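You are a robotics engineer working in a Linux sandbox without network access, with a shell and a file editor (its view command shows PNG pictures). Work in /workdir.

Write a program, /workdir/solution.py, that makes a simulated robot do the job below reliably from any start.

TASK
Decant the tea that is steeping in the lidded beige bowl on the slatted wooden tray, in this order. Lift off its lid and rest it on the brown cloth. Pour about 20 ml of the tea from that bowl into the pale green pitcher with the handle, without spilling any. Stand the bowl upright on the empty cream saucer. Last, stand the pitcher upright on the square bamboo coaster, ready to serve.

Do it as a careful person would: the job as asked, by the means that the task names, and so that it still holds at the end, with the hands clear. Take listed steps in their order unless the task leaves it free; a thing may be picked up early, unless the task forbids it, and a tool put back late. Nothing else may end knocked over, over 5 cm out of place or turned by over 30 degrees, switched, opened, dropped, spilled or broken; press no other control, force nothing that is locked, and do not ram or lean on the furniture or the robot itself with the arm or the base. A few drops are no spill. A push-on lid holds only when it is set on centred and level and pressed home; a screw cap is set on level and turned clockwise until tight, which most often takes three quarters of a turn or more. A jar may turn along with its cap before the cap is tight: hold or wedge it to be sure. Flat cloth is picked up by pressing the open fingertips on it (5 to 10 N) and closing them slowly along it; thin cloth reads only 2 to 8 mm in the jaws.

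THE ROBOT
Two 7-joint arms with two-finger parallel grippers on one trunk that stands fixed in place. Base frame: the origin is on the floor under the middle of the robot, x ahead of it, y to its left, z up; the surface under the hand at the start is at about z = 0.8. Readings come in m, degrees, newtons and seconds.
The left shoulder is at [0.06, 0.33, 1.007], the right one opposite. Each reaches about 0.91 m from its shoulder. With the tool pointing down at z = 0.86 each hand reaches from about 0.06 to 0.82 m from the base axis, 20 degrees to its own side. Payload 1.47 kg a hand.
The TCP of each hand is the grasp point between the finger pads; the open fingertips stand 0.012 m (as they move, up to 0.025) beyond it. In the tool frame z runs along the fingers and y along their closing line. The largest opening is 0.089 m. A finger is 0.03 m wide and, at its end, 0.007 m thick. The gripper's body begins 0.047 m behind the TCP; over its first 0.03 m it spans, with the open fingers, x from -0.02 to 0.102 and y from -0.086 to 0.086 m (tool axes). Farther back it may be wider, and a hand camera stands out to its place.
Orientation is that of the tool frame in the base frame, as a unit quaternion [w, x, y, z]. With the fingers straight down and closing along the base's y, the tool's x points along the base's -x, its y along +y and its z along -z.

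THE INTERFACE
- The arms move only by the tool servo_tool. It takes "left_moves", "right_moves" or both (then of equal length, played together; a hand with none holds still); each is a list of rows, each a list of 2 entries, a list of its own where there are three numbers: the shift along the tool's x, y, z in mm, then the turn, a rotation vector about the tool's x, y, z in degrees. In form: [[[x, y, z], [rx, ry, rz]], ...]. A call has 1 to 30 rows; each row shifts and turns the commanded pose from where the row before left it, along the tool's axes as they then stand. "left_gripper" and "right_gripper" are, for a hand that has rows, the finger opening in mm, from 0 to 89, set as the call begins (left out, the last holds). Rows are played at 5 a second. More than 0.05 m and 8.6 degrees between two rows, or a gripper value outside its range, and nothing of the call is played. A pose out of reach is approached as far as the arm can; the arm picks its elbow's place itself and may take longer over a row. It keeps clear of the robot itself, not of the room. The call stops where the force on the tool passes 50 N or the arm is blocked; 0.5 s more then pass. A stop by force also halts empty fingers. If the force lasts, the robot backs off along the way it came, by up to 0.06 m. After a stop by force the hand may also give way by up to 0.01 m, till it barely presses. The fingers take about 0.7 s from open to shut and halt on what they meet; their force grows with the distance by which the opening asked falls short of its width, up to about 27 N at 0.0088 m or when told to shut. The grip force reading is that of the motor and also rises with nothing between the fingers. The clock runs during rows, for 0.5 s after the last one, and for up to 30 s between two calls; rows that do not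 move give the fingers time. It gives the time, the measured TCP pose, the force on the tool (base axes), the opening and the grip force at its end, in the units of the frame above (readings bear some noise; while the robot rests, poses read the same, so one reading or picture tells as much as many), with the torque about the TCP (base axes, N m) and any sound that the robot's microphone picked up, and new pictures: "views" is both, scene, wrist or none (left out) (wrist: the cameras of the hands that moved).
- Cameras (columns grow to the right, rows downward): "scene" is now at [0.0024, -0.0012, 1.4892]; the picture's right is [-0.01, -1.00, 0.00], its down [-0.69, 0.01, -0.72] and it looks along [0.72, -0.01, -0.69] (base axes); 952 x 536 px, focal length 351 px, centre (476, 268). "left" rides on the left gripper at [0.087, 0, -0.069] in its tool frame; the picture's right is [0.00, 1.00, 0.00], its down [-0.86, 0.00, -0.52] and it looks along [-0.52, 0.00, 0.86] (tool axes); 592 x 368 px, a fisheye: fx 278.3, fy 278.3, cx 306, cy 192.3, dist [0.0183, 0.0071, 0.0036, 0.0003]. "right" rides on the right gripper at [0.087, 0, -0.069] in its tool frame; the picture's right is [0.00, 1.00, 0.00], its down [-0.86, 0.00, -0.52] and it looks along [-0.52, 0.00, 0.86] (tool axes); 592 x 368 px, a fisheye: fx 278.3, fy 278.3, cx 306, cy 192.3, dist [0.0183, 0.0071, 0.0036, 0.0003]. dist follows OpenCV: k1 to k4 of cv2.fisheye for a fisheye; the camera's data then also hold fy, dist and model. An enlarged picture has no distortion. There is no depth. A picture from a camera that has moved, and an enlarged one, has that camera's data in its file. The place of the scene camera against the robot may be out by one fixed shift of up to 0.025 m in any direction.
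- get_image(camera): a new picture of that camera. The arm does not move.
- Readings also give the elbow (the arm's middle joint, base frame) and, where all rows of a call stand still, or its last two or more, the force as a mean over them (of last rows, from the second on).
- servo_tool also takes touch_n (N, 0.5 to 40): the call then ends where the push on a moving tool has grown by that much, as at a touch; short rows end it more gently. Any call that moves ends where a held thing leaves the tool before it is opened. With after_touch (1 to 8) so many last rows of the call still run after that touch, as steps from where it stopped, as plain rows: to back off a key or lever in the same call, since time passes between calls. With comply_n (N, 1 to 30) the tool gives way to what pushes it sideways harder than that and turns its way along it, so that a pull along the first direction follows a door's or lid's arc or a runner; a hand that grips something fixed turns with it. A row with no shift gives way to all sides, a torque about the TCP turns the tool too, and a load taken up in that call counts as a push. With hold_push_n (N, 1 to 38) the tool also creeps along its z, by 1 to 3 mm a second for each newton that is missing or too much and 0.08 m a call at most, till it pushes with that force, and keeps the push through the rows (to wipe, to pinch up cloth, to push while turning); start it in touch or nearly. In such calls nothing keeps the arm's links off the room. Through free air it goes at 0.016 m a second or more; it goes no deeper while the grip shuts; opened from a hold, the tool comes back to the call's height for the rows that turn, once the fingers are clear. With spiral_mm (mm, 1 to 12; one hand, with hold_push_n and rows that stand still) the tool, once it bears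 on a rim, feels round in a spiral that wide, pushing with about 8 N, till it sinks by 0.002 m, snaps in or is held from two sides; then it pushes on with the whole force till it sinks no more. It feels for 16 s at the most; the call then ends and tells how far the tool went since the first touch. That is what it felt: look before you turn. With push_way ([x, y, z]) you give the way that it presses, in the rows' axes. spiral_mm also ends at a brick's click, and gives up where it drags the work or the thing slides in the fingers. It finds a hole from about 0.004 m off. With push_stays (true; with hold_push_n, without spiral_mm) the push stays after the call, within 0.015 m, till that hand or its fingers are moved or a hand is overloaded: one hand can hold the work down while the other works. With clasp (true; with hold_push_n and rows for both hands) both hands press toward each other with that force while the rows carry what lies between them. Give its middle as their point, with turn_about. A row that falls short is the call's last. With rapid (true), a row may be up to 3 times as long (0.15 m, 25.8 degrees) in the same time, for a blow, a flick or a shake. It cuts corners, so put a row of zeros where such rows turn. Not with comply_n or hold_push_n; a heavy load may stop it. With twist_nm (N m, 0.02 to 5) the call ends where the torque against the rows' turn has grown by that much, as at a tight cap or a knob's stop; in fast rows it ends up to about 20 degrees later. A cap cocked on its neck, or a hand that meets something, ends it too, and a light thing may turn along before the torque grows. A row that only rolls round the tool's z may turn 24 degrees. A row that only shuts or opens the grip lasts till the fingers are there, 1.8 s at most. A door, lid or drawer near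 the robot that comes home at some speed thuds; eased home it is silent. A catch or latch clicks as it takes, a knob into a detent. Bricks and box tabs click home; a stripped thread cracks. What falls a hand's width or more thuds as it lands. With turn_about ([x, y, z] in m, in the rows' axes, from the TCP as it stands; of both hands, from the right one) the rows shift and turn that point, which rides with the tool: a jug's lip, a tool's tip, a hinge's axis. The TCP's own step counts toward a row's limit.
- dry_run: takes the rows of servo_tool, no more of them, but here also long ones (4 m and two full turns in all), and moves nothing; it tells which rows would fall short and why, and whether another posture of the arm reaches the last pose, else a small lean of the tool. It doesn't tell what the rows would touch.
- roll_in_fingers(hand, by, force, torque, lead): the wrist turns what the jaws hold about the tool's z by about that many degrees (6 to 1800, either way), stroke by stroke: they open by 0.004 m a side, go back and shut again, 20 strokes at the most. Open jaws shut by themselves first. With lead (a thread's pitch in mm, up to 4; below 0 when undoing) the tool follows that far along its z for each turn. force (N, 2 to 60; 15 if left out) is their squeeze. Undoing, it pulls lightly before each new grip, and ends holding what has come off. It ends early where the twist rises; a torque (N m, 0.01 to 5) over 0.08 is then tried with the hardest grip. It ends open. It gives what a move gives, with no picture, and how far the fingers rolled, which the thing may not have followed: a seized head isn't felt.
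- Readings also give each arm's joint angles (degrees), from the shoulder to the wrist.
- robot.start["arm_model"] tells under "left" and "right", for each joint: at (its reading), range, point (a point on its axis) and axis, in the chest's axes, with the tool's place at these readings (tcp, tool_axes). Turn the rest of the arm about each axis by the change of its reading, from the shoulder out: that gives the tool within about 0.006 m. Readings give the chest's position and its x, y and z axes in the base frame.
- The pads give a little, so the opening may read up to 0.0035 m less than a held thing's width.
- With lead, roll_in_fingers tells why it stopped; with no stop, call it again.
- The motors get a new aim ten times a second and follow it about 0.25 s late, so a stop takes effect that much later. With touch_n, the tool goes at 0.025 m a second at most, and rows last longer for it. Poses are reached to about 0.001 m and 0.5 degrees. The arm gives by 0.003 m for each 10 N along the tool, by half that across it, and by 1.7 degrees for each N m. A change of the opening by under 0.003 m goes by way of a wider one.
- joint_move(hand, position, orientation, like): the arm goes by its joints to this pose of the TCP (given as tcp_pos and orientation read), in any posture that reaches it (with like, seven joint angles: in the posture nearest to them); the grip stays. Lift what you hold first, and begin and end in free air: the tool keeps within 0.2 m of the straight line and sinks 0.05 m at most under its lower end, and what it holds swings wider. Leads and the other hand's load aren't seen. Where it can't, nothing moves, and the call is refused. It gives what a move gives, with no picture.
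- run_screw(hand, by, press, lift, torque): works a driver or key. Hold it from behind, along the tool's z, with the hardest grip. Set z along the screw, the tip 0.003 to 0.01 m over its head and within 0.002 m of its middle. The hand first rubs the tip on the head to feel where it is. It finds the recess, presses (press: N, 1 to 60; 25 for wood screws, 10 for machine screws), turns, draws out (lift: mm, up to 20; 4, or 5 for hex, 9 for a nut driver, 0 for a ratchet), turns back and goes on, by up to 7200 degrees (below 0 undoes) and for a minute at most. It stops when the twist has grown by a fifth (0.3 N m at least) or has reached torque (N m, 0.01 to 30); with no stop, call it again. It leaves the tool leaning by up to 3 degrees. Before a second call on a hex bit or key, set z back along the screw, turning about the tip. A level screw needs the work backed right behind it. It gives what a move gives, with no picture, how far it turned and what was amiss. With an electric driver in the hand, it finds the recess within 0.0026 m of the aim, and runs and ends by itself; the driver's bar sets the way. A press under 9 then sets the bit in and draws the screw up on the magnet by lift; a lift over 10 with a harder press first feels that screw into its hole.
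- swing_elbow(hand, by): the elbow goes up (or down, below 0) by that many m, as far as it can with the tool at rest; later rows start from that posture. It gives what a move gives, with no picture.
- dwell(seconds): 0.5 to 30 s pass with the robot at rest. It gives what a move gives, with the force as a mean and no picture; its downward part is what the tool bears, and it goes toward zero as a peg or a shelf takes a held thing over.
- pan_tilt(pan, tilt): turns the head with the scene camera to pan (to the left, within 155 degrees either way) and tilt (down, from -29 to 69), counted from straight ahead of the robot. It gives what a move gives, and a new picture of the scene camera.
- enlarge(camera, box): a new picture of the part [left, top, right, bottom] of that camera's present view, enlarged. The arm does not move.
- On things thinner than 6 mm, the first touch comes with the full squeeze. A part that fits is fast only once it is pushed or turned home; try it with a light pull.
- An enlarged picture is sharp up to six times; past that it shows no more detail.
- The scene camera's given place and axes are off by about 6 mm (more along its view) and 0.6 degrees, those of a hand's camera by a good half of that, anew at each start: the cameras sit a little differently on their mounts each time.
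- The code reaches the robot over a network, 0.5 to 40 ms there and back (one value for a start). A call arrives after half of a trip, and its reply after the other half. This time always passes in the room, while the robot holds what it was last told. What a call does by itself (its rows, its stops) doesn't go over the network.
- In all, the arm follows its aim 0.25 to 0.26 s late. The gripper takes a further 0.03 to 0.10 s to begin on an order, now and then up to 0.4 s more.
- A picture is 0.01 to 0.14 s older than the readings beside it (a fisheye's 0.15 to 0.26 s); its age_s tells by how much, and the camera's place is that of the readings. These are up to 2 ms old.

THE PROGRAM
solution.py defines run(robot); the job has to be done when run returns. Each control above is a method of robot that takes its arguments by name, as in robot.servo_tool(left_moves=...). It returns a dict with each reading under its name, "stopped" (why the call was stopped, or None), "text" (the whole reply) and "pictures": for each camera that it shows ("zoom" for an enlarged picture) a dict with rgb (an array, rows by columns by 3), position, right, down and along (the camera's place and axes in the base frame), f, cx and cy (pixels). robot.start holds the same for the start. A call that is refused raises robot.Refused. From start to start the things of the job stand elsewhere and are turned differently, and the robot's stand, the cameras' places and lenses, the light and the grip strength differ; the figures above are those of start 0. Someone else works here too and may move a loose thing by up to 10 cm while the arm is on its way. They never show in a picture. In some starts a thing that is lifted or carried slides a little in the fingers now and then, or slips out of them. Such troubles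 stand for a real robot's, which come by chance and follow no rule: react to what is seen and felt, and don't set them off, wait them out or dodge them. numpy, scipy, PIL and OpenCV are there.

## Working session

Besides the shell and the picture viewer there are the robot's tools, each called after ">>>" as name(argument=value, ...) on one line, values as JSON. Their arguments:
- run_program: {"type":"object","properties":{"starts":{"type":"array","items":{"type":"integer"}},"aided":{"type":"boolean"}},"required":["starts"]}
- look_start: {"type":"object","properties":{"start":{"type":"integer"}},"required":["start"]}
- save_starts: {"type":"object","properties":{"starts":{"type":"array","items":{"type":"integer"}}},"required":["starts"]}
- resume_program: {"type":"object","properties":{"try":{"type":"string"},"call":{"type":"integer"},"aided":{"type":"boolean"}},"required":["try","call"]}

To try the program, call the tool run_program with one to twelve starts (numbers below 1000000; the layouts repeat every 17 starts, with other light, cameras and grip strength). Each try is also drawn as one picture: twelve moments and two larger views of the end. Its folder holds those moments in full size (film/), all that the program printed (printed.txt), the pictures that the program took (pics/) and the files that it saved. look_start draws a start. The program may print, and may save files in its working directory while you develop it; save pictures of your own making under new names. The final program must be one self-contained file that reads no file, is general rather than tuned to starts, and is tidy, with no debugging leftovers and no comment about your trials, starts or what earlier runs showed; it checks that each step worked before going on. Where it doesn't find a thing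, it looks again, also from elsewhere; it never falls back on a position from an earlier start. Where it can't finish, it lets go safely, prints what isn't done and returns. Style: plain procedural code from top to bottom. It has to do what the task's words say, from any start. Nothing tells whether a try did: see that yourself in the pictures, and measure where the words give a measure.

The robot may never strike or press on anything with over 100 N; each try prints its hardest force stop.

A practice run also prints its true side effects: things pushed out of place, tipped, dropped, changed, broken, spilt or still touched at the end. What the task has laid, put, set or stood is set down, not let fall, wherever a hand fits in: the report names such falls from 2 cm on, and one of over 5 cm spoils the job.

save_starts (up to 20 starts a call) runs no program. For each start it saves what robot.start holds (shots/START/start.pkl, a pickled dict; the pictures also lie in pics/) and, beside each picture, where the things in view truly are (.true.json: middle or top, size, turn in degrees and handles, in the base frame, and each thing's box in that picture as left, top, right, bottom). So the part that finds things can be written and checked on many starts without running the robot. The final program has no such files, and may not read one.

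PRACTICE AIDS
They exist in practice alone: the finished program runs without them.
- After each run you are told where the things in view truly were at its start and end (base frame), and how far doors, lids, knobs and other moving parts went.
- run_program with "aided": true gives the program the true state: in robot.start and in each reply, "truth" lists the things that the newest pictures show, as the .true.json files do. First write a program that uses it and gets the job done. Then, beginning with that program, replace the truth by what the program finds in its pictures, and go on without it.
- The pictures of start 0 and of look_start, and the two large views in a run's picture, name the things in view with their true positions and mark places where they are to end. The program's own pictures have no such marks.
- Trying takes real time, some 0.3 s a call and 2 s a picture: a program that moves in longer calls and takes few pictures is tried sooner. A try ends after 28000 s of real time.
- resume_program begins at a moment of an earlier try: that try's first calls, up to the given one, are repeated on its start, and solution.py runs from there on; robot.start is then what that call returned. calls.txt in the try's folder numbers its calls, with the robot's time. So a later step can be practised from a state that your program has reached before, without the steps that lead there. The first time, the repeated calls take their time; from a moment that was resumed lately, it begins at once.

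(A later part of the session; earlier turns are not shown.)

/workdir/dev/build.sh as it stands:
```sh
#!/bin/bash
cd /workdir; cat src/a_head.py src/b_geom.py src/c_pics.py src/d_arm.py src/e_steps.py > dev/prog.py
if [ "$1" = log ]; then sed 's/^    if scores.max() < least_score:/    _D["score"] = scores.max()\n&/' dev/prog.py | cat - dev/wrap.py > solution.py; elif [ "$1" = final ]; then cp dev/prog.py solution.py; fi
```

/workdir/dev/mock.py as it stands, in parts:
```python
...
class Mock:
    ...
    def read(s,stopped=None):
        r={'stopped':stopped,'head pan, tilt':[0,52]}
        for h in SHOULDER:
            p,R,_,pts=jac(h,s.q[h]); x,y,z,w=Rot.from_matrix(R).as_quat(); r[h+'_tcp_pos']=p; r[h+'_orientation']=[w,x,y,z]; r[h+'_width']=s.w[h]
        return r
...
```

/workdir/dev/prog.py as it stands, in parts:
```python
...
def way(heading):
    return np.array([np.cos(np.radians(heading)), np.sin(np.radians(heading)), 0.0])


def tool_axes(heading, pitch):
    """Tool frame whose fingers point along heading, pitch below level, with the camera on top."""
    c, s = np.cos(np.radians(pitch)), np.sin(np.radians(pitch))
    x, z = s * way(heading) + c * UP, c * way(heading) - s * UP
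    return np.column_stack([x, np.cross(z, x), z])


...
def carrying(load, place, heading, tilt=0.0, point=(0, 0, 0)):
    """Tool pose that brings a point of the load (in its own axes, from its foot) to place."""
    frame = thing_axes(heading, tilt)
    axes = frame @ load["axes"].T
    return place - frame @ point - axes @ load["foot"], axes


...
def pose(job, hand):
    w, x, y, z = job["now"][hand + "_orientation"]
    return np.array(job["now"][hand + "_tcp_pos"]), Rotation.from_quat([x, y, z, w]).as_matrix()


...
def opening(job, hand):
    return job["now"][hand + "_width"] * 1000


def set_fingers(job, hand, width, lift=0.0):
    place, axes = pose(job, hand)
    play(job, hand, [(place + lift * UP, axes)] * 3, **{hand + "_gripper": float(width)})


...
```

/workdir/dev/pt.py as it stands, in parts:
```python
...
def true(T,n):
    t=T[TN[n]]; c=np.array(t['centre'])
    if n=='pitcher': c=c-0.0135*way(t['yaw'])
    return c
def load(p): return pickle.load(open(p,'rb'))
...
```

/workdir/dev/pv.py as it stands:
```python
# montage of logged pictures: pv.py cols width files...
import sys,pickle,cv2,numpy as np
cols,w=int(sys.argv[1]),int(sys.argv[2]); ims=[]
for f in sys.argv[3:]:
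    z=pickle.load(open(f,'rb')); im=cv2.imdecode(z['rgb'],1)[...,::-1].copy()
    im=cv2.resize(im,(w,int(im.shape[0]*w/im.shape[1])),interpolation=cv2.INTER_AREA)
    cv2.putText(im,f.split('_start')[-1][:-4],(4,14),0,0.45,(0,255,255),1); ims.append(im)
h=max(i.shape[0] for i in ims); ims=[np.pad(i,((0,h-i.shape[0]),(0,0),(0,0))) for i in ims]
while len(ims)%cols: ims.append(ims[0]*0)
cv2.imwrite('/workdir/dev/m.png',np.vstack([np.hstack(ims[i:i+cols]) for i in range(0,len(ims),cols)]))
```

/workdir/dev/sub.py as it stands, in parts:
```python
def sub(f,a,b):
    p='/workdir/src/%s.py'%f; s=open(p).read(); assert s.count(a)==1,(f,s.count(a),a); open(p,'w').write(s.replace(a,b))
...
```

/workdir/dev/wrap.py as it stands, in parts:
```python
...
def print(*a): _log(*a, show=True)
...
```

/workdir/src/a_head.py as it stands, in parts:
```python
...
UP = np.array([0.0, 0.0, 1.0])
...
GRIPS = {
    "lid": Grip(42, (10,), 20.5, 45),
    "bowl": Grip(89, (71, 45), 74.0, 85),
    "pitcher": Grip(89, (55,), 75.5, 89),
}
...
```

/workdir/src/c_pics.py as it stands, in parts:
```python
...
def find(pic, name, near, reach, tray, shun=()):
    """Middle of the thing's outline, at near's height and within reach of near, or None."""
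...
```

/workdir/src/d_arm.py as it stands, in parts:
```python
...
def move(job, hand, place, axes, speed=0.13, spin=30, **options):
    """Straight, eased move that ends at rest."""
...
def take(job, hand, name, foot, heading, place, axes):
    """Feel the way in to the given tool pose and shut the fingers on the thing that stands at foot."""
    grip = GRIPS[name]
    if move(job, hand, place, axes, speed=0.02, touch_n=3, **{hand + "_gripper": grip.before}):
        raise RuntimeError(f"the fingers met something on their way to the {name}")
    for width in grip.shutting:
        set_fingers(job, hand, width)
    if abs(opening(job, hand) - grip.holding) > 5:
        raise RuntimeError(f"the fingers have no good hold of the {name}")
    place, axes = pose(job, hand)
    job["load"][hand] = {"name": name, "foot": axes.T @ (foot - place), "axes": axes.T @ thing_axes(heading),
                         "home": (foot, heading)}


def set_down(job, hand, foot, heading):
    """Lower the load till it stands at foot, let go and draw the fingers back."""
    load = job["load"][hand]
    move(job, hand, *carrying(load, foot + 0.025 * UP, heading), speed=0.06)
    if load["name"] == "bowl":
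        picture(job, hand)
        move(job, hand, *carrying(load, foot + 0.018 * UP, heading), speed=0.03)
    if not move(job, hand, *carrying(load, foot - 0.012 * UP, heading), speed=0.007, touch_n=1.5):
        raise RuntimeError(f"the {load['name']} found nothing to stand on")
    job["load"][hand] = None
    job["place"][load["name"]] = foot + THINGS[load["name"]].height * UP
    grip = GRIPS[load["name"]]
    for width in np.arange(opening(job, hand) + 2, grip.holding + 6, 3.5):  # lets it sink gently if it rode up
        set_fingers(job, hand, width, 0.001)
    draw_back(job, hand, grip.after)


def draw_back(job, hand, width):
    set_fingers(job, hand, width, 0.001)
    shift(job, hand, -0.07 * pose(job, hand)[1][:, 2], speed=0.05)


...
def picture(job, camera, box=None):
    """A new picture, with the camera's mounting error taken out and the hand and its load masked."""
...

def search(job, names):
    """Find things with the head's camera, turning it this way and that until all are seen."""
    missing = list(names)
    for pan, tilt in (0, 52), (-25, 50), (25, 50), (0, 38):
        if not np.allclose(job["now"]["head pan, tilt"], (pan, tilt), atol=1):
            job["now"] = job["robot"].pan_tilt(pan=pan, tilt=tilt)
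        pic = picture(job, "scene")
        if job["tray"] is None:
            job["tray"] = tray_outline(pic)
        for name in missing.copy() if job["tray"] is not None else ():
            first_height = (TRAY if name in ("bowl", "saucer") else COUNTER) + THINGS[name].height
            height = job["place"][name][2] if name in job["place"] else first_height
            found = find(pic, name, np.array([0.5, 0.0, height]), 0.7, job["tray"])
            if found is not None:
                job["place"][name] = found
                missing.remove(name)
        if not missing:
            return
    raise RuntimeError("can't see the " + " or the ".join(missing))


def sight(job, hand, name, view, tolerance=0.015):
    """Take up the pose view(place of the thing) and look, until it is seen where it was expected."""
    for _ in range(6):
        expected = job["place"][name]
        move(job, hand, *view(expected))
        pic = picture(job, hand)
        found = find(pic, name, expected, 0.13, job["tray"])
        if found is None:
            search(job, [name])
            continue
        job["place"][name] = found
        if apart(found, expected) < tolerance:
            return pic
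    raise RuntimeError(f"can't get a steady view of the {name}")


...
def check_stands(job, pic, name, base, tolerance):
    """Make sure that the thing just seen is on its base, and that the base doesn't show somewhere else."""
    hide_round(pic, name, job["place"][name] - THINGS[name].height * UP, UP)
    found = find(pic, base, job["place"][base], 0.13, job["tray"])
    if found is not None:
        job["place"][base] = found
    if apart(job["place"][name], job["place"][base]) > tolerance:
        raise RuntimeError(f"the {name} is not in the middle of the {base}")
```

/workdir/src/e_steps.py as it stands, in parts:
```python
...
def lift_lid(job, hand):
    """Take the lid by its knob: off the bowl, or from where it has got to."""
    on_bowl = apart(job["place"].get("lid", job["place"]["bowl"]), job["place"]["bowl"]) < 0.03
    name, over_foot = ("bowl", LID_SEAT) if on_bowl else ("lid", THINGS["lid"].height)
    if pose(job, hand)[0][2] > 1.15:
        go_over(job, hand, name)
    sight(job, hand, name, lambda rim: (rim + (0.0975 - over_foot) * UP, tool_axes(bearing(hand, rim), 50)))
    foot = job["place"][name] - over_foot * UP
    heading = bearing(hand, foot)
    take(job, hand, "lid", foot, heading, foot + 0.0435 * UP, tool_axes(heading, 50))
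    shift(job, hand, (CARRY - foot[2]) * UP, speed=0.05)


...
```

View /workdir/runs/022_start54/film.png

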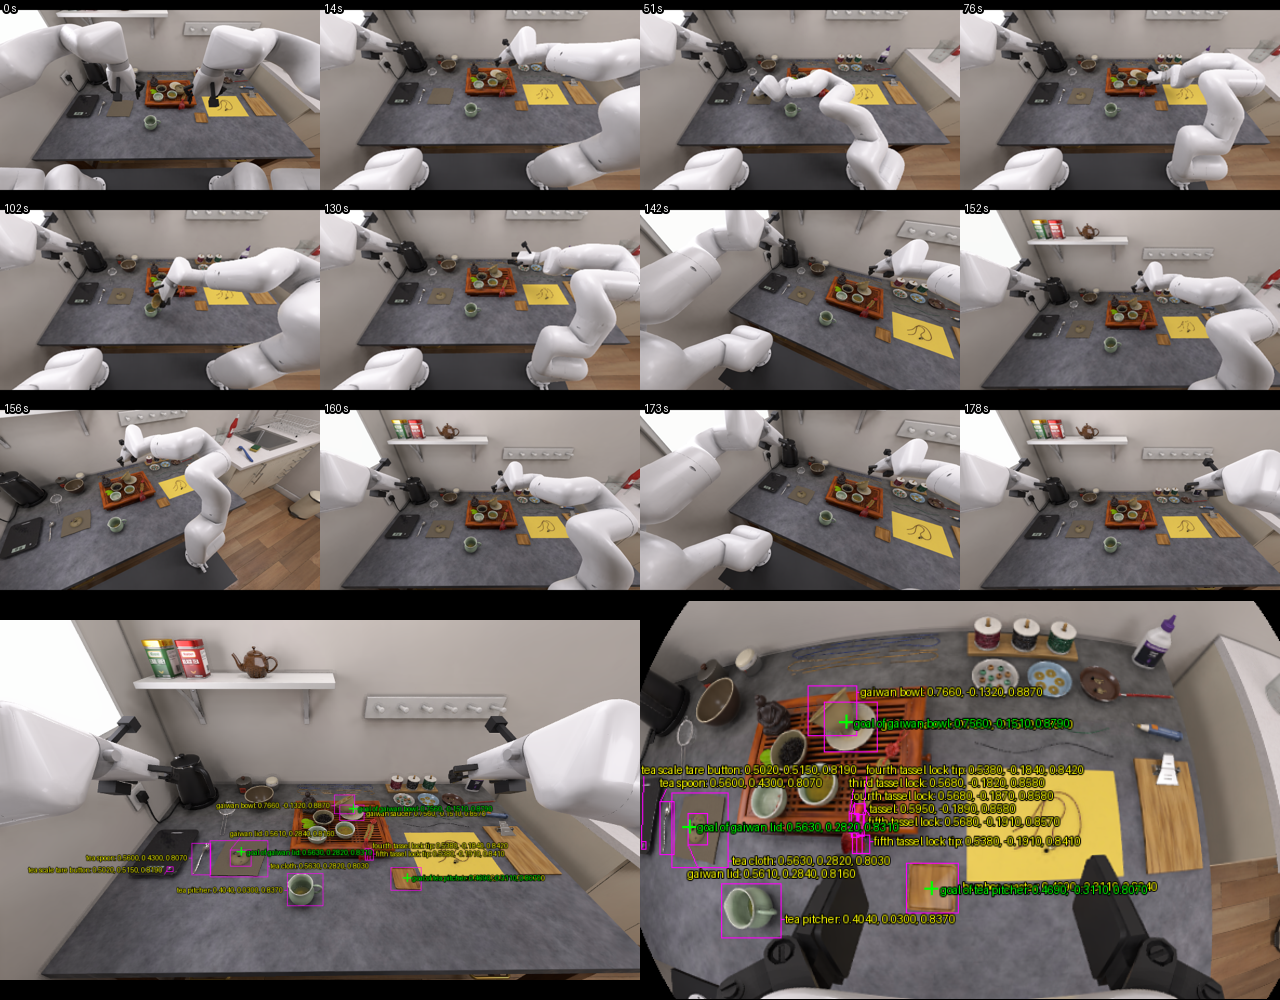

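```bash
cd /workdir; cat > dev/wid2.py <<'E'
import sys,glob,re
step=sys.argv[1]
for d in sorted(sum([glob.glob(g) for g in sys.argv[2:]],[])):
    try: L=open(d+'/log.txt').read().splitlines()
    except: continue
    out=[];last=None;t0=None;t1=None;lh=None
    for l in L:
        h=re.match(r'[\d.]+ +held (\w+) (\[.*\]) (\d+)',l)
        if h and h[1] in step and (h[2],h[3])!=lh: out.append(h[2].replace('.0','').replace(' ','')+h[3]); lh=(h[2],h[3])
        m=re.match(r'([\d.]+) (\S+) [rl] \[.*\] \[.*\] \[.*\] ([\d.]+) ([\d.]+)',l)
        if not m: continue
        t,w,wd,f=float(m[1]),m[2],float(m[3])*1000,float(m[4])
        if step in w and f>15:
            if t0 is None: t0=t
            t1=t
            if last is None or abs(wd-last)>0.3: out.append('%.0f:%.1f'%(t-t0,wd))
            last=wd
    if t0: print(d[5:],'held %.0f'%((t1-t0)),' '.join(out))
E
python3 dev/wid2.py stand_pitcher 'runs/02[012]*'; python3 dev/wid2.py rest_lid 'runs/02[12]*'; sed -n 30,36p runs/022_start56/log.txt | cut -c1-200
```

```text
020_start36 held 12 0:75.2 [14,-4,24]0 [14,-4,25]0
020_start37 held 13 0:75.9 [-15,1,22]0 [-15,0,22]0 [-15,0,22]1 [-15,1,22]0
020_start38 held 13 0:75.8 [-14,0,24]0 [-14,1,24]0 [-13,0,24]0
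020_start39 held 13 0:75.2 [-13,0,24]0 6:74.3 [-13,0,27]1 8:73.6 [-12,2,29]2 [-13,2,29]2
020_start41 held 14 0:76.0 [-15,1,22]0 [-14,1,23]0 [-15,0,22]0 [-15,1,22]0 [-15,1,23]0
020_start42 held 13 0:75.5 [-14,-5,23]0 [-13,-5,23]0 [-14,-6,23]0
020_start44 held 13 0:75.7 [-13,0,24]0 6:74.5 [-12,1,28]1 [-12,0,28]1 [-13,0,28]1
021_start43 held 133 0:75.5 [15,-4,22]0 6:72.6 [16,-3,27]0 [15,-2,27]0 [15,-3,28]0 [15,-2,27]0 [16,-2,27]0 [16,-3,28]0 64:74.2 [15,-3,23]0 70:72.8 [16,-2,27]0 [16,-3,27]0 [15,-3,27]0 [15,-3,32]1 [16,-3,33]1 118:74.5 [17,-3,23]0 [16,-3,23]0 [16,-2,23]0 [16,-3,23]0
021_start45 held 13 0:75.6 [-14,0,24]0
021_start47 held 14 0:76.0 [15,0,22]0 [15,-1,22]0 [15,-1,23]0 [15,0,23]0 [14,0,23]0
021_start48 held 12 0:75.6 [-14,1,23]0 [-14,0,23]0 [-14,1,23]0
021_start49 held 14 0:76.0 [12,0,23]0 [13,-1,23]0 [12,0,23]0 [13,-1,23]0 [12,0,23]0
021_start50 held 13 0:75.3 [-12,0,25]0 [-12,1,25]0 [-13,1,24]0 [-12,0,24]0
021_start51 held 12 0:75.5 [15,-1,23]0 [14,0,23]0 [14,-1,23]0 [15,-1,24]0
021_start53 held 12 0:75.5 [16,-4,23]0 [15,-4,23]0 [15,-4,22]0 [15,-4,23]0
022_start43 held 15 0:75.4 [14,-4,23]0 [14,-4,24]0 [14,-4,23]1
022_start46 held 44 0:74.4 [-12,5,81]0 27:75.7 [-12,4,22]0 [-12,4,23]0 [-12,5,23]0 [-12,4,23]0
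022_start47 held 16 0:75.9 [14,0,22]0 [15,0,22]0 [14,0,22]0 [15,0,22]0
022_start52 held 15 0:76.2 [16,0,23]0 [16,0,22]0 [16,0,23]0 [15,-1,23]0
022_start57 held 14 0:76.1 [-13,0,22]0 [-12,0,22]0 [-12,0,23]0
022_start58 held 14 0:75.8 [-15,0,24]0 [-16,1,24]0 [-15,1,24]0 [-15,0,24]0
022_start59 held 15 0:75.5 [-14,-5,23]0 [-13,-6,23]0 [-13,-5,23]0 [-13,-6,24]0
021_start43 held 16 0:20.7 [-21,-1,24]1 [-21,0,24]1 [-21,0,25]1 [-22,0,24]2
021_start45 held 16 0:20.3 [-21,-1,24]2 [-21,0,24]2
021_start46 held 14 0:21.0 2:20.7 [-23,0,27]2 [-22,1,26]6 11:18.6 [-23,2,26]14 [-24,2,26]14
021_start47 held 82 0:20.6 [-20,0,25]0 [-21,0,26]0 [-21,-1,26]0 [-20,-1,25]0 [-20,0,26]0 [-20,0,25]0 [-21,0,26]0 [-20,1,25]1 [-21,0,25]1 [-21,0,25]0 [-21,0,26]0 65:20.3 [-21,0,24]1 [-20,0,25]2 [-21,0,24]1
021_start48 held 16 0:20.6 [-19,0,26]1 [-19,-1,26]1 [-20,-1,26]1 [-20,0,26]1
021_start49 held 16 0:20.2 [-20,0,25]1 [-21,0,25]1 [-21,-1,25]2 [-21,0,25]2
021_start50 held 16 0:20.5 [-20,0,26]0 [-20,0,25]0 [-20,1,25]0 [-20,0,25]0
021_start51 held 16 0:20.4 [-20,0,26]1 [-20,0,25]1 [-20,0,26]1 [-21,0,25]1
021_start53 held 16 0:20.3 [-20,0,25]1 [-20,-1,26]1 [-20,0,26]1 [-21,-1,26]1
022_start43 held 16 0:21.0 [-20,0,26]0 [-20,0,26]1 [-20,0,26]0
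022_start46 held 16 0:21.0 [-20,0,24]1 [-21,-1,24]1 [-20,0,24]1
022_start47 held 17 0:20.4 [-21,-1,24]0 [-21,0,25]0 [-21,-1,24]0 [-21,0,24]0
022_start52 held 17 0:20.6 [-21,0,25]0 [-21,0,24]0 [-21,-1,25]1 [-21,0,25]0
022_start54 held 16 0:20.4 [-20,0,24]1 [-21,0,24]1
022_start55 held 2 0:20.9 [-21,0,25]0 [-65,57,71]32
022_start56 held 24 0:20.3 [-44,1,57]9 [-20,1,26]8 [-63,69,53]55
022_start57 held 17 0:20.8 [-21,1,24]0 [-21,0,24]0 [-21,1,24]0 [-21,0,24]0 [-21,0,23]1
022_start58 held 16 0:20.3 [-19,0,26]1 [-19,0,25]1 [-20,0,25]1
022_start59 held 16 0:21.0 [-21,0,24]0 [-21,0,25]0 [-21,0,25]1 [-21,0,25]0
31.3    picture 9 rest_lid/lift_lid/sight/picture right
31.3    find bowl [674.5, -177.4, 905.5] score 0.94 err [0.5, -1.4]
35.7 rest_lid/lift_lid/take r [673.2, -176.7, 941.9] [13.0, 14.0, 1.0, 122.0, -1.0, 4.0, 1.0] [0.2, -0.4, 0.1] 0.0419 0.1  
37.6 rest_lid/lift_lid/take/set_fingers r [673.2, -176.8, 942.1] [13.0, 14.0, 1.0, 122.0, -1.0, 4.0, 1.0] [-0.9, 0.0, -0.4] 0.0203 22.8  
39.8 rest_lid/lift_lid/shift r [673.6, -177.0, 980.9] [12.0, 10.0, 2.0, 120.0, -1.0, 10.0, 0.0] [-0.8, -0.3, 0.2] 0.0098 0.0  
39.8      held lid [-44.0, 1.0, 57.0] 9 -89.0
39.8 rest_lid: the lid is not in the fingers
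```

```bash
cd /workdir; python3 - <<'E'
import json,glob
t=json.load(open(glob.glob('shots/0/pics/*scene*.true.json')[0]))
t=t if isinstance(t,list) else t.get('things',t)
for x in t:
    if any(k in x['name'] for k in('pitcher','gaiwan','coaster')): print(x)
E
ls runs/022_start58/*.pkl | xargs -n1 basename | tr '\n' ' '; python3 dev/pv.py 3 592 runs/022_start58/1[56]_*.pkl runs/022_start58/2[5-8]_*.pkl
```

```text
{'name': 'gaiwan lid', 'centre': [0.674, -0.177, 0.909], 'size': [0.074, 0.074, 0.023], 'yaw': -90.0, 'tilt': 0, 'foot_top_z': [0.898, 0.921], 'handles': [[0.674, -0.177, 0.917]], 'box': [522, 242, 551, 260]}
{'name': 'gaiwan bowl', 'centre': [0.674, -0.177, 0.878], 'size': [0.092, 0.092, 0.057], 'yaw': -90.0, 'tilt': 0, 'foot_top_z': [0.85, 0.906], 'box': [518, 237, 555, 269]}
{'name': 'tea pitcher', 'centre': [0.37, -0.004, 0.837], 'size': [0.109, 0.08, 0.074], 'yaw': 112.0, 'tilt': 0, 'foot_top_z': [0.8, 0.874], 'box': [446, 343, 496, 390]}
{'name': 'gaiwan saucer', 'centre': [0.756, -0.153, 0.857], 'size': [0.103, 0.103, 0.014], 'yaw': -90.0, 'tilt': 0, 'foot_top_z': [0.85, 0.864], 'box': [504, 230, 539, 254]}
{'name': 'bamboo coaster', 'centre': [0.407, -0.232, 0.804], 'size': [0.085, 0.085, 0.008], 'yaw': 33.0, 'tilt': 0, 'foot_top_z': [0.8, 0.808], 'box': [546, 340, 598, 386]}
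01_look_round.pkl 02_look_round.pkl 03_look_round.pkl 04_look_round.pkl 05_look_round.pkl 06_look_round.pkl 07_look_round.pkl 08_look_round.pkl 09_rest_lid.pkl 10_rest_lid.pkl 11_rest_lid.pkl 12_pour_tea.pkl 13_pour_tea.pkl 14_pour_tea.pkl 15_pour_tea.pkl 16_pour_tea.pkl 17_pour_tea.pkl 18_pour_tea.pkl 19_pour_tea.pkl 20_pour_tea.pkl 21_pour_tea.pkl 22_stand_bowl.pkl 23_stand_bowl.pkl 24_stand_bowl.pkl 25_stand_pitcher.pkl 26_stand_pitcher.pkl 27_stand_pitcher.pkl 28_stand_pitcher.pkl 
```

View /workdir/dev/m.png

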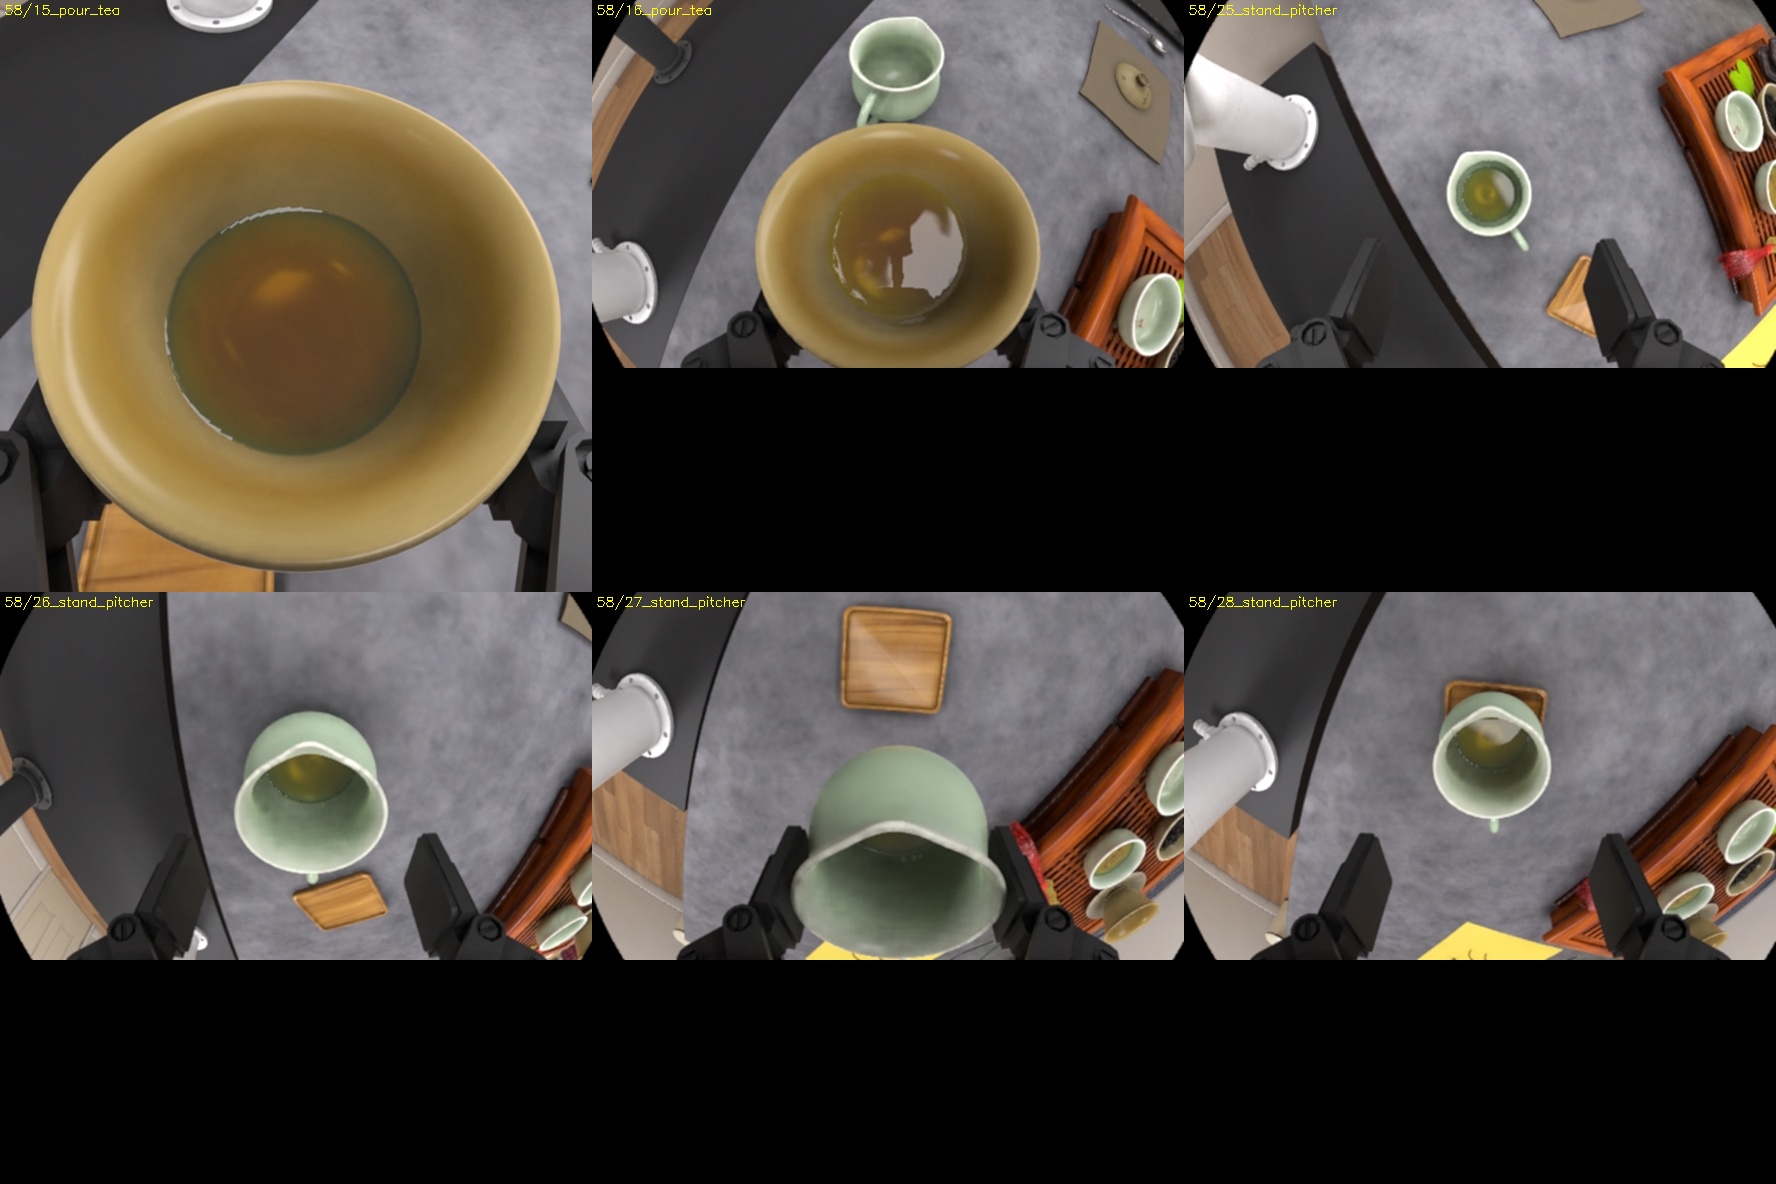

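```bash
cd /workdir; cat > dev/exp2.py <<'E'

def run(robot):
    job = {"robot": robot, "now": robot.start, "place": {}, "tray": None, "grey": {}, "mount": {c: np.zeros(6) for c in ("scene", "left", "right")}, "load": {"right": None, "left": None}}
    def show(tag):
        r = robot.get_image(camera="right")
        t = [t for t in r["truth"] if t["name"] == "gaiwan bowl"][0]
        p, R = pose(job, "right")
        print(tag, opening(job, "right"), job["now"]["right_gripper_force"], np.round(R.T @ (t["centre"] - p) * 1000), t["tilt"])
    show("start")
    for w in np.arange(opening(job, "right") + 1, 76, 3.2):
        set_fingers(job, "right", w); show(w)
    for w in 71, 45:
        set_fingers(job, "right", w); show(w)
E
cat dev/prog.py dev/exp2.py > solution.py
```

```text
(no output)
```

>>> resume_program(try="022_start54", call=62, aided=true)

```text
start 54: the program ran to its end; ended at 120 s after 13 calls; force stops 0; side effects: gaiwan is still touched; picture: runs/024_start54/film.png
truly, at the start (base frame, m): gaiwan lid middle [0.674, -0.177, 0.909], turned -90.0 degrees; tea cloth middle [0.563, 0.282, 0.803]; gaiwan bowl middle [0.674, -0.177, 0.878], turned -90.0 degrees; tea pitcher middle [0.404, 0.03, 0.837], turned -91.0 degrees; gaiwan saucer middle [0.756, -0.153, 0.857], turned -90.0 degrees; bamboo coaster middle [0.469, -0.311, 0.804], turned -2.0 degrees; third tassel lock tip middle [0.536, -0.176, 0.842], turned to 0.1 degrees (shut -80.0, open 80.0); second tassel lock tip middle [0.537, -0.169, 0.843], turned to 0.1 degrees (shut -80.0, open 80.0); fourth tassel lock tip middle [0.538, -0.184, 0.842], turned to 0.0 degrees (shut -80.0, open 80.0); first tassel lock tip middle [0.535, -0.161, 0.841], turned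 to 1.1 degrees (shut -80.0, open 80.0); fifth tassel lock tip middle [0.538, -0.191, 0.84], turned to 0.0 degrees (shut -80.0, open 80.0); third tassel lock middle [0.568, -0.182, 0.858], turned to -0.1 degrees (shut -80.0, open 80.0); fourth tassel lock middle [0.568, -0.187, 0.858], turned to -0.1 degrees (shut -80.0, open 80.0); fifth tassel lock middle [0.568, -0.191, 0.857], turned to -0.1 degrees (shut -80.0, open 80.0); second tassel lock middle [0.569, -0.178, 0.858], turned to -0.1 degrees (shut -80.0, open 80.0); first tassel lock middle [0.569, -0.173, 0.857], turned to -0.1 degrees (shut -80.0, open 80.0)
truly, at the end (base frame, m): gaiwan lid middle [0.561, 0.284, 0.816], turned -53.0 degrees; tea cloth middle [0.563, 0.282, 0.803]; gaiwan bowl middle [0.695, -0.279, 0.954], turned -93.0 degrees; tea pitcher middle [0.404, 0.03, 0.837], turned -91.0 degrees; gaiwan saucer middle [0.756, -0.153, 0.857], turned -90.0 degrees; bamboo coaster middle [0.469, -0.311, 0.804], turned -2.0 degrees; charm knot middle [0.706, -0.237, 0.852], turned to -0.0 degrees (shut -70.0, open 70.0); fifth charm coin middle [0.665, -0.218, 0.852], turned to -0.0 degrees (shut -25.0, open 25.0); fourth charm coin middle [0.651, -0.214, 0.852], turned to 0.0 degrees (shut -25.0, open 25.0); coin charm middle [0.639, -0.207, 0.853], turned -90.0 degrees; second charm coin middle [0.625, -0.202, 0.852], turned to -0.0 degrees (shut -25.0, open 25.0); first charm coin middle [0.613, -0.195, 0.852], turned to -0.0 degrees (shut -25.0, open 25.0); tassel middle [0.595, -0.189, 0.858], turned to 0.1 degrees (shut -70.0, open 70.0); fifth tassel lock middle [0.568, -0.191, 0.857], turned to -0.2 degrees (shut -80.0, open 80.0); fourth tassel lock middle [0.568, -0.187, 0.858], turned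 to -0.2 degrees (shut -80.0, open 80.0); third tassel lock middle [0.568, -0.182, 0.858], turned to -0.2 degrees (shut -80.0, open 80.0)
truly, parts that move: third tassel lock tip turns from -80 (shut) to 80 (open) degrees: 0.1 at the start, 0.1 to 0.2 on the way, 0.2 at the end; second tassel lock tip turns from -80 (shut) to 80 (open) degrees: 0.1 at the start, 0.1 to 0.2 on the way, 0.2 at the end; fourth tassel lock tip turns from -80 (shut) to 80 (open) degrees: 0 at the start, 0 to 0 on the way, -0 at the end; first tassel lock tip turns from -80 (shut) to 80 (open) degrees: 1.1 at the start, 1.1 to 1.2 on the way, 1.2 at the end; fifth tassel lock tip turns from -80 (shut) to 80 (open) degrees: 0 at the start, 0 to 0 on the way, -0 at the end; third tassel lock turns from -80 (shut) to 80 (open) degrees: -0.1 at the start, -0.2 to -0.1 on the way, -0.2 at the end; fourth tassel lock turns from -80 (shut) to 80 (open) degrees: -0.1 at the start, -0.2 to -0.1 on the way, -0.2 at the end; fifth tassel lock turns from -80 (shut) to 80 (open) degrees: -0.1 at the start, -0.2 to -0.1 on the way, -0.2 at the end
start 63.8 27.2 [20.  0. 16.] 1
64.8 76.6 28.3 [-1. -0. 17.] 16
68.0 76.6 27.9 [-1. -0. 17.] 16
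71.2 76.6 17.0 [-1. -0. 17.] 17
74.4 76.6 6.7 [-1. -0. 17.] 17
71 76.6 15.7 [-1. -0. 17.] 17
45 76.6 27.2 [-1. -0. 17.] 17
```

```bash
cd /workdir; sed -i 's/opening(job, "right") + 1, 76, 3.2/opening(job, "right") + 3.4, 76, 3.4/' dev/exp2.py; cat dev/prog.py dev/exp2.py > solution.py
```

```text
(no output)
```

>>> resume_program(try="022_start54", call=62, aided=true)

```text
start 54: the program ran to its end; ended at 117 s after 7 calls; force stops 0; side effects: gaiwan is still touched; picture: runs/025_start54/film.png
truly, at the start (base frame, m): gaiwan lid middle [0.674, -0.177, 0.909], turned -90.0 degrees; tea cloth middle [0.563, 0.282, 0.803]; gaiwan bowl middle [0.674, -0.177, 0.878], turned -90.0 degrees; tea pitcher middle [0.404, 0.03, 0.837], turned -91.0 degrees; gaiwan saucer middle [0.756, -0.153, 0.857], turned -90.0 degrees; bamboo coaster middle [0.469, -0.311, 0.804], turned -2.0 degrees; third tassel lock tip middle [0.536, -0.176, 0.842], turned to 0.1 degrees (shut -80.0, open 80.0); second tassel lock tip middle [0.537, -0.169, 0.843], turned to 0.1 degrees (shut -80.0, open 80.0); fourth tassel lock tip middle [0.538, -0.184, 0.842], turned to 0.0 degrees (shut -80.0, open 80.0); first tassel lock tip middle [0.535, -0.161, 0.841], turned to 1.1 degrees (shut -80.0, open 80.0); fifth tassel lock tip middle [0.538, -0.191, 0.84], turned to 0.0 degrees (shut -80.0, open 80.0); third tassel lock middle [0.568, -0.182, 0.858], turned to -0.1 degrees (shut -80.0, open 80.0); fourth tassel lock middle [0.568, -0.187, 0.858], turned to -0.1 degrees (shut -80.0, open 80.0); fifth tassel lock middle [0.568, -0.191, 0.857], turned to -0.1 degrees (shut -80.0, open 80.0); second tassel lock middle [0.569, -0.178, 0.858], turned to -0.1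 degrees (shut -80.0, open 80.0); first tassel lock middle [0.569, -0.173, 0.857], turned to -0.1 degrees (shut -80.0, open 80.0)
truly, at the end (base frame, m): gaiwan lid middle [0.561, 0.284, 0.816], turned -53.0 degrees; tea cloth middle [0.563, 0.282, 0.803]; gaiwan bowl middle [0.696, -0.28, 0.955], turned -94.0 degrees; tea pitcher middle [0.404, 0.03, 0.837], turned -91.0 degrees; gaiwan saucer middle [0.756, -0.153, 0.857], turned -90.0 degrees; bamboo coaster middle [0.469, -0.311, 0.804], turned -2.0 degrees; charm knot middle [0.706, -0.237, 0.852], turned to -0.0 degrees (shut -70.0, open 70.0); charm loop middle [0.737, -0.255, 0.851], turned to -0.1 degrees (shut -100.0, open 100.0); sixth charm coin middle [0.679, -0.223, 0.851], turned to -0.0 degrees (shut -25.0, open 25.0); fifth charm coin middle [0.665, -0.218, 0.852], turned to -0.0 degrees (shut -25.0, open 25.0); fourth charm coin middle [0.651, -0.214, 0.852], turned to 0.0 degrees (shut -25.0, open 25.0); coin charm middle [0.639, -0.207, 0.853], turned -90.0 degrees; second charm coin middle [0.625, -0.202, 0.852], turned to -0.0 degrees (shut -25.0, open 25.0); first charm coin middle [0.613, -0.195, 0.852], turned to -0.0 degrees (shut -25.0, open 25.0); tassel middle [0.595, -0.189, 0.858], turned to 0.1 degrees (shut -70.0, open 70.0); fifth tassel lock middle [0.568, -0.191, 0.857], turned to -0.2 degrees (shut -80.0, open 80.0)
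truly, parts that move: third tassel lock tip turns from -80 (shut) to 80 (open) degrees: 0.1 at the start, 0.1 to 0.1 on the way, 0.1 at the end; second tassel lock tip turns from -80 (shut) to 80 (open) degrees: 0.1 at the start, 0.1 to 0.1 on the way, 0.1 at the end; fourth tassel lock tip turns from -80 (shut) to 80 (open) degrees: 0 at the start, 0 to 0 on the way, 0 at the end; first tassel lock tip turns from -80 (shut) to 80 (open) degrees: 1.1 at the start, 1.1 to 1.1 on the way, 1.1 at the end; fifth tassel lock tip turns from -80 (shut) to 80 (open) degrees: 0 at the start, 0 to 0 on the way, 0 at the end; third tassel lock turns from -80 (shut) to 80 (open) degrees: -0.1 at the start, -0.2 to -0.1 on the way, -0.2 at the end; fourth tassel lock turns from -80 (shut) to 80 (open) degrees: -0.1 at the start, -0.1 to -0.1 on the way, -0.1 at the end; fifth tassel lock turns from -80 (shut) to 80 (open) degrees: -0.1 at the start, -0.2 to -0.1 on the way, -0.2 at the end
start 69.4 27.5 [12. -1. 16.] 1
72.80000000000001 76.6 11.7 [-1.  1. 17.] 13
71 76.6 16.7 [-1.  0. 17.] 13
45 76.6 27.0 [-0.  0. 16.] 13
```

```bash
cd /workdir; cp -r src dev/src_022; cat dev/sub.py; python3 - <<'E'
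exec(open('/workdir/dev/sub.py').read())
sub('d_arm.py','''    if move(job, hand, place, axes, speed=0.02, touch_n=3, **{hand + "_gripper": grip.before}):
        raise RuntimeError(f"the fingers met something on their way to the {name}")
''','''    if move(job, hand, place, axes, speed=0.02, touch_n=3, **{hand + "_gripper": grip.before}):
        if np.linalg.norm(pose(job, hand)[0] - place) > 0.005:
            raise RuntimeError(f"the fingers met something on their way to the {name}")
        set_fingers(job, hand, grip.before, 0.003)
''')
sub('d_arm.py','''    move(job, hand, *carrying(load, foot + 0.025 * UP, heading), speed=0.06)
    if load["name"] == "bowl":
        picture(job, hand)
        move(job, hand, *carrying(load, foot + 0.018 * UP, heading), speed=0.03)
''','''    move(job, hand, *carrying(load, foot + 0.025 * UP, heading), speed=0.06)
    if load["name"] == "bowl":
        picture(job, hand)
        move(job, hand, *carrying(load, foot + 0.012 * UP, heading), speed=0.03)
''')
sub('d_arm.py','''    grip = GRIPS[load["name"]]
    for width in np.arange(opening(job, hand) + 2, grip.holding + 6, 3.5):  # lets it sink gently if it rode up
        set_fingers(job, hand, width, 0.001)
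    draw_back(job, hand, grip.after)
''','''    draw_back(job, hand, GRIPS[load["name"]].after)
''')
sub('e_steps.py','''    take(job, hand, "lid", foot, heading, foot + 0.0435 * UP, tool_axes(heading, 50))
''','''    take(job, hand, "lid", foot, heading, foot + 0.0405 * UP - 0.004 * way(heading), tool_axes(heading, 50))
''')
E
grep -n "set_down" runs/022_start43/log.txt | cut -c1-170
```

```text
def sub(f,a,b):
    p='/workdir/src/%s.py'%f; s=open(p).read(); assert s.count(a)==1,(f,s.count(a),a); open(p,'w').write(s.replace(a,b))
def between(f,a,z,b):
    p='/workdir/src/%s.py'%f; s=open(p).read(); i=s.index(a); j=len(s) if z is None else s.index(z,i); open(p,'w').write(s[:i]+b+s[j:])
42:48.9 rest_lid/set_down r [612.4, 232.0, 873.7] [38.0, 49.0, 10.0, 79.0, -20.0, 13.0, 14.0] [0.5, 0.3, -0.6] 0.021 24.8  
44:54.0 rest_lid/set_down r [612.2, 235.6, 848.7] [38.0, 52.0, 9.0, 78.0, -21.0, 12.0, 14.0] [-0.6, 0.6, 1.0] 0.021 24.4  stopped in row 22 (right hand): the force on the
46:55.1 rest_lid/set_down/set_fingers r [612.2, 235.6, 848.6] [38.0, 52.0, 9.0, 78.0, -21.0, 12.0, 14.0] [0.4, 0.5, -0.7] 0.0234 0.0  
48:56.2 rest_lid/set_down/draw_back/set_fingers r [612.2, 235.7, 849.6] [38.0, 52.0, 9.0, 78.0, -20.0, 12.0, 14.0] [-0.5, -0.5, -0.2] 0.0452 0.0  
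49:59.1 rest_lid/set_down/draw_back/shift r [580.2, 202.8, 903.6] [36.0, 38.0, 10.0, 93.0, -20.0, 11.0, 15.0] [0.1, -0.8, 0.6] 0.0452 0.0  
134:123.9 stand_bowl/set_down r [795.3, -215.9, 903.0] [-15.0, 48.0, 17.0, 80.0, 78.0, 50.0, -121.0] [-0.3, -0.1, -1.0] 0.0688 27.4  
137:123.9    picture 23 stand_bowl/set_down/picture right
139:125.8 stand_bowl/set_down r [796.1, -218.6, 894.1] [-16.0, 49.0, 17.0, 80.0, 78.0, 50.0, -122.0] [0.4, 0.5, 0.1] 0.0688 27.2  
141:129.3 stand_bowl/set_down r [795.1, -217.0, 881.1] [-16.0, 51.0, 18.0, 80.0, 79.0, 50.0, -124.0] [-0.2, 0.1, -0.5] 0.0688 27.2  stopped in row 14 (right hand): the fo
143:130.4 stand_bowl/set_down/set_fingers r [795.3, -217.7, 882.0] [-16.0, 51.0, 18.0, 80.0, 79.0, 50.0, -124.0] [-0.1, 0.6, -0.4] 0.0729 5.4  
145:131.5 stand_bowl/set_down/set_fingers r [795.4, -216.6, 882.9] [-16.0, 51.0, 18.0, 80.0, 79.0, 50.0, -124.0] [-0.4, -0.3, -0.7] 0.0743 0.0  
146:132.6 stand_bowl/set_down/set_fingers r [795.4, -216.6, 882.9] [-16.0, 51.0, 18.0, 80.0, 79.0, 50.0, -124.0] [0.1, -0.5, -0.2] 0.0774 0.0  
147:133.9 stand_bowl/set_down/draw_back/set_fingers r [795.3, -216.6, 884.4] [-16.0, 50.0, 18.0, 80.0, 79.0, 50.0, -124.0] [0.6, 0.8, 0.2] 0.0844 0.1  
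148:136.6 stand_bowl/set_down/draw_back/shift r [762.0, -274.1, 907.5] [-22.0, 43.0, 17.0, 88.0, 78.0, 55.0, -125.0] [-0.4, 0.5, 1.1] 0.0844 0.0  
173:166.6 stand_pitcher/set_down r [420.3, -572.7, 890.1] [12.0, -1.0, -46.0, 131.0, -1.0, 50.0, -85.0] [-0.2, 0.7, -1.8] 0.0754 28.0  
175:171.4 stand_pitcher/set_down r [422.2, -574.4, 865.2] [11.0, 4.0, -46.0, 132.0, 4.0, 46.0, -88.0] [-0.4, -0.2, -2.1] 0.0754 27.8  stopped in row 21 (right hand): the 
177:172.5 stand_pitcher/set_down/set_fingers r [422.1, -574.6, 866.2] [11.0, 3.0, -46.0, 132.0, 4.0, 46.0, -88.0] [-0.1, 0.8, -0.1] 0.0777 0.1  
179:173.7 stand_pitcher/set_down/set_fingers r [422.4, -574.5, 867.1] [11.0, 3.0, -46.0, 132.0, 4.0, 46.0, -88.0] [-0.3, -0.1, 0.7] 0.0805 0.1  
180:174.8 stand_pitcher/set_down/draw_back/set_fingers r [422.4, -574.5, 868.1] [11.0, 3.0, -46.0, 132.0, 4.0, 47.0, -88.0] [-0.3, 0.7, 0.2] 0.0886 0.1  
181:177.5 stand_pitcher/set_down/draw_back/shift r [423.1, -574.8, 938.6] [11.0, -5.0, -44.0, 126.0, -4.0, 58.0, -82.0] [0.0, 0.0, 0.4] 0.0886 0.2  Traceback (most recent call last):
  File "<stdin>", line 2, in <module>
  File "<string>", line 2, in sub
FileNotFoundError: [Errno 2] No such file or directory: '/workdir/src/d_arm.py.py'
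```

```bash
cd /workdir; python3 - <<'E'
exec(open('/workdir/dev/sub.py').read())
sub('d_arm','''    if move(job, hand, place, axes, speed=0.02, touch_n=3, **{hand + "_gripper": grip.before}):
        raise RuntimeError(f"the fingers met something on their way to the {name}")
''','''    if move(job, hand, place, axes, speed=0.02, touch_n=3, **{hand + "_gripper": grip.before}):
        if np.linalg.norm(pose(job, hand)[0] - place) > 0.005:
            raise RuntimeError(f"the fingers met something on their way to the {name}")
        set_fingers(job, hand, grip.before, 0.003)
''')
sub('d_arm','foot + 0.018 * UP, heading), speed=0.03)','foot + 0.012 * UP, heading), speed=0.03)')
sub('e_steps','''    take(job, hand, "lid", foot, heading, foot + 0.0435 * UP, tool_axes(heading, 50))
''','''    take(job, hand, "lid", foot, heading, foot + 0.0405 * UP - 0.004 * way(heading), tool_axes(heading, 50))
''')
sub('d_arm','''def search(job, names):''','''def locate(job, pic, name, near, reach):
    """Find a thing in a picture; the lid is not to be mistaken for the other things of its colour."""
    shun = [job["place"][other] for other in ("bowl", "coaster") if name == "lid"]
    return find(pic, name, near, reach, job["tray"], shun)


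def search(job, names):''')
sub('d_arm','''found = find(pic, name, np.array([0.5, 0.0, height]), 0.7, job["tray"])''','''found = locate(job, pic, name, np.array([0.5, 0.0, height]), 0.7)''')
sub('d_arm','''found = find(pic, name, expected, 0.13, job["tray"])''','''found = locate(job, pic, name, expected, 0.13)''')
sub('d_arm','''found = find(pic, base, job["place"][base], 0.13, job["tray"])''','''found = locate(job, pic, base, job["place"][base], 0.13)''')
E
dev/build.sh log; grep -h "find lid" runs/02[12]*/log.txt | awk '{print $8}' | sort | tr '\n' ' '
```

```text
0.45 0.46 0.48 0.53 0.54 0.55 0.56 0.57 0.58 0.59 0.59 0.59 0.59 0.59 0.59 0.59 0.60 0.60 0.61 0.61 0.61 0.61 0.61 0.61 0.62 0.62 0.62 0.62 0.62 0.62 0.63 0.63 0.63 0.64 0.65 0.68 0.68 0.69 0.70 0.72 0.72 0.73 0.74 None None None 
```

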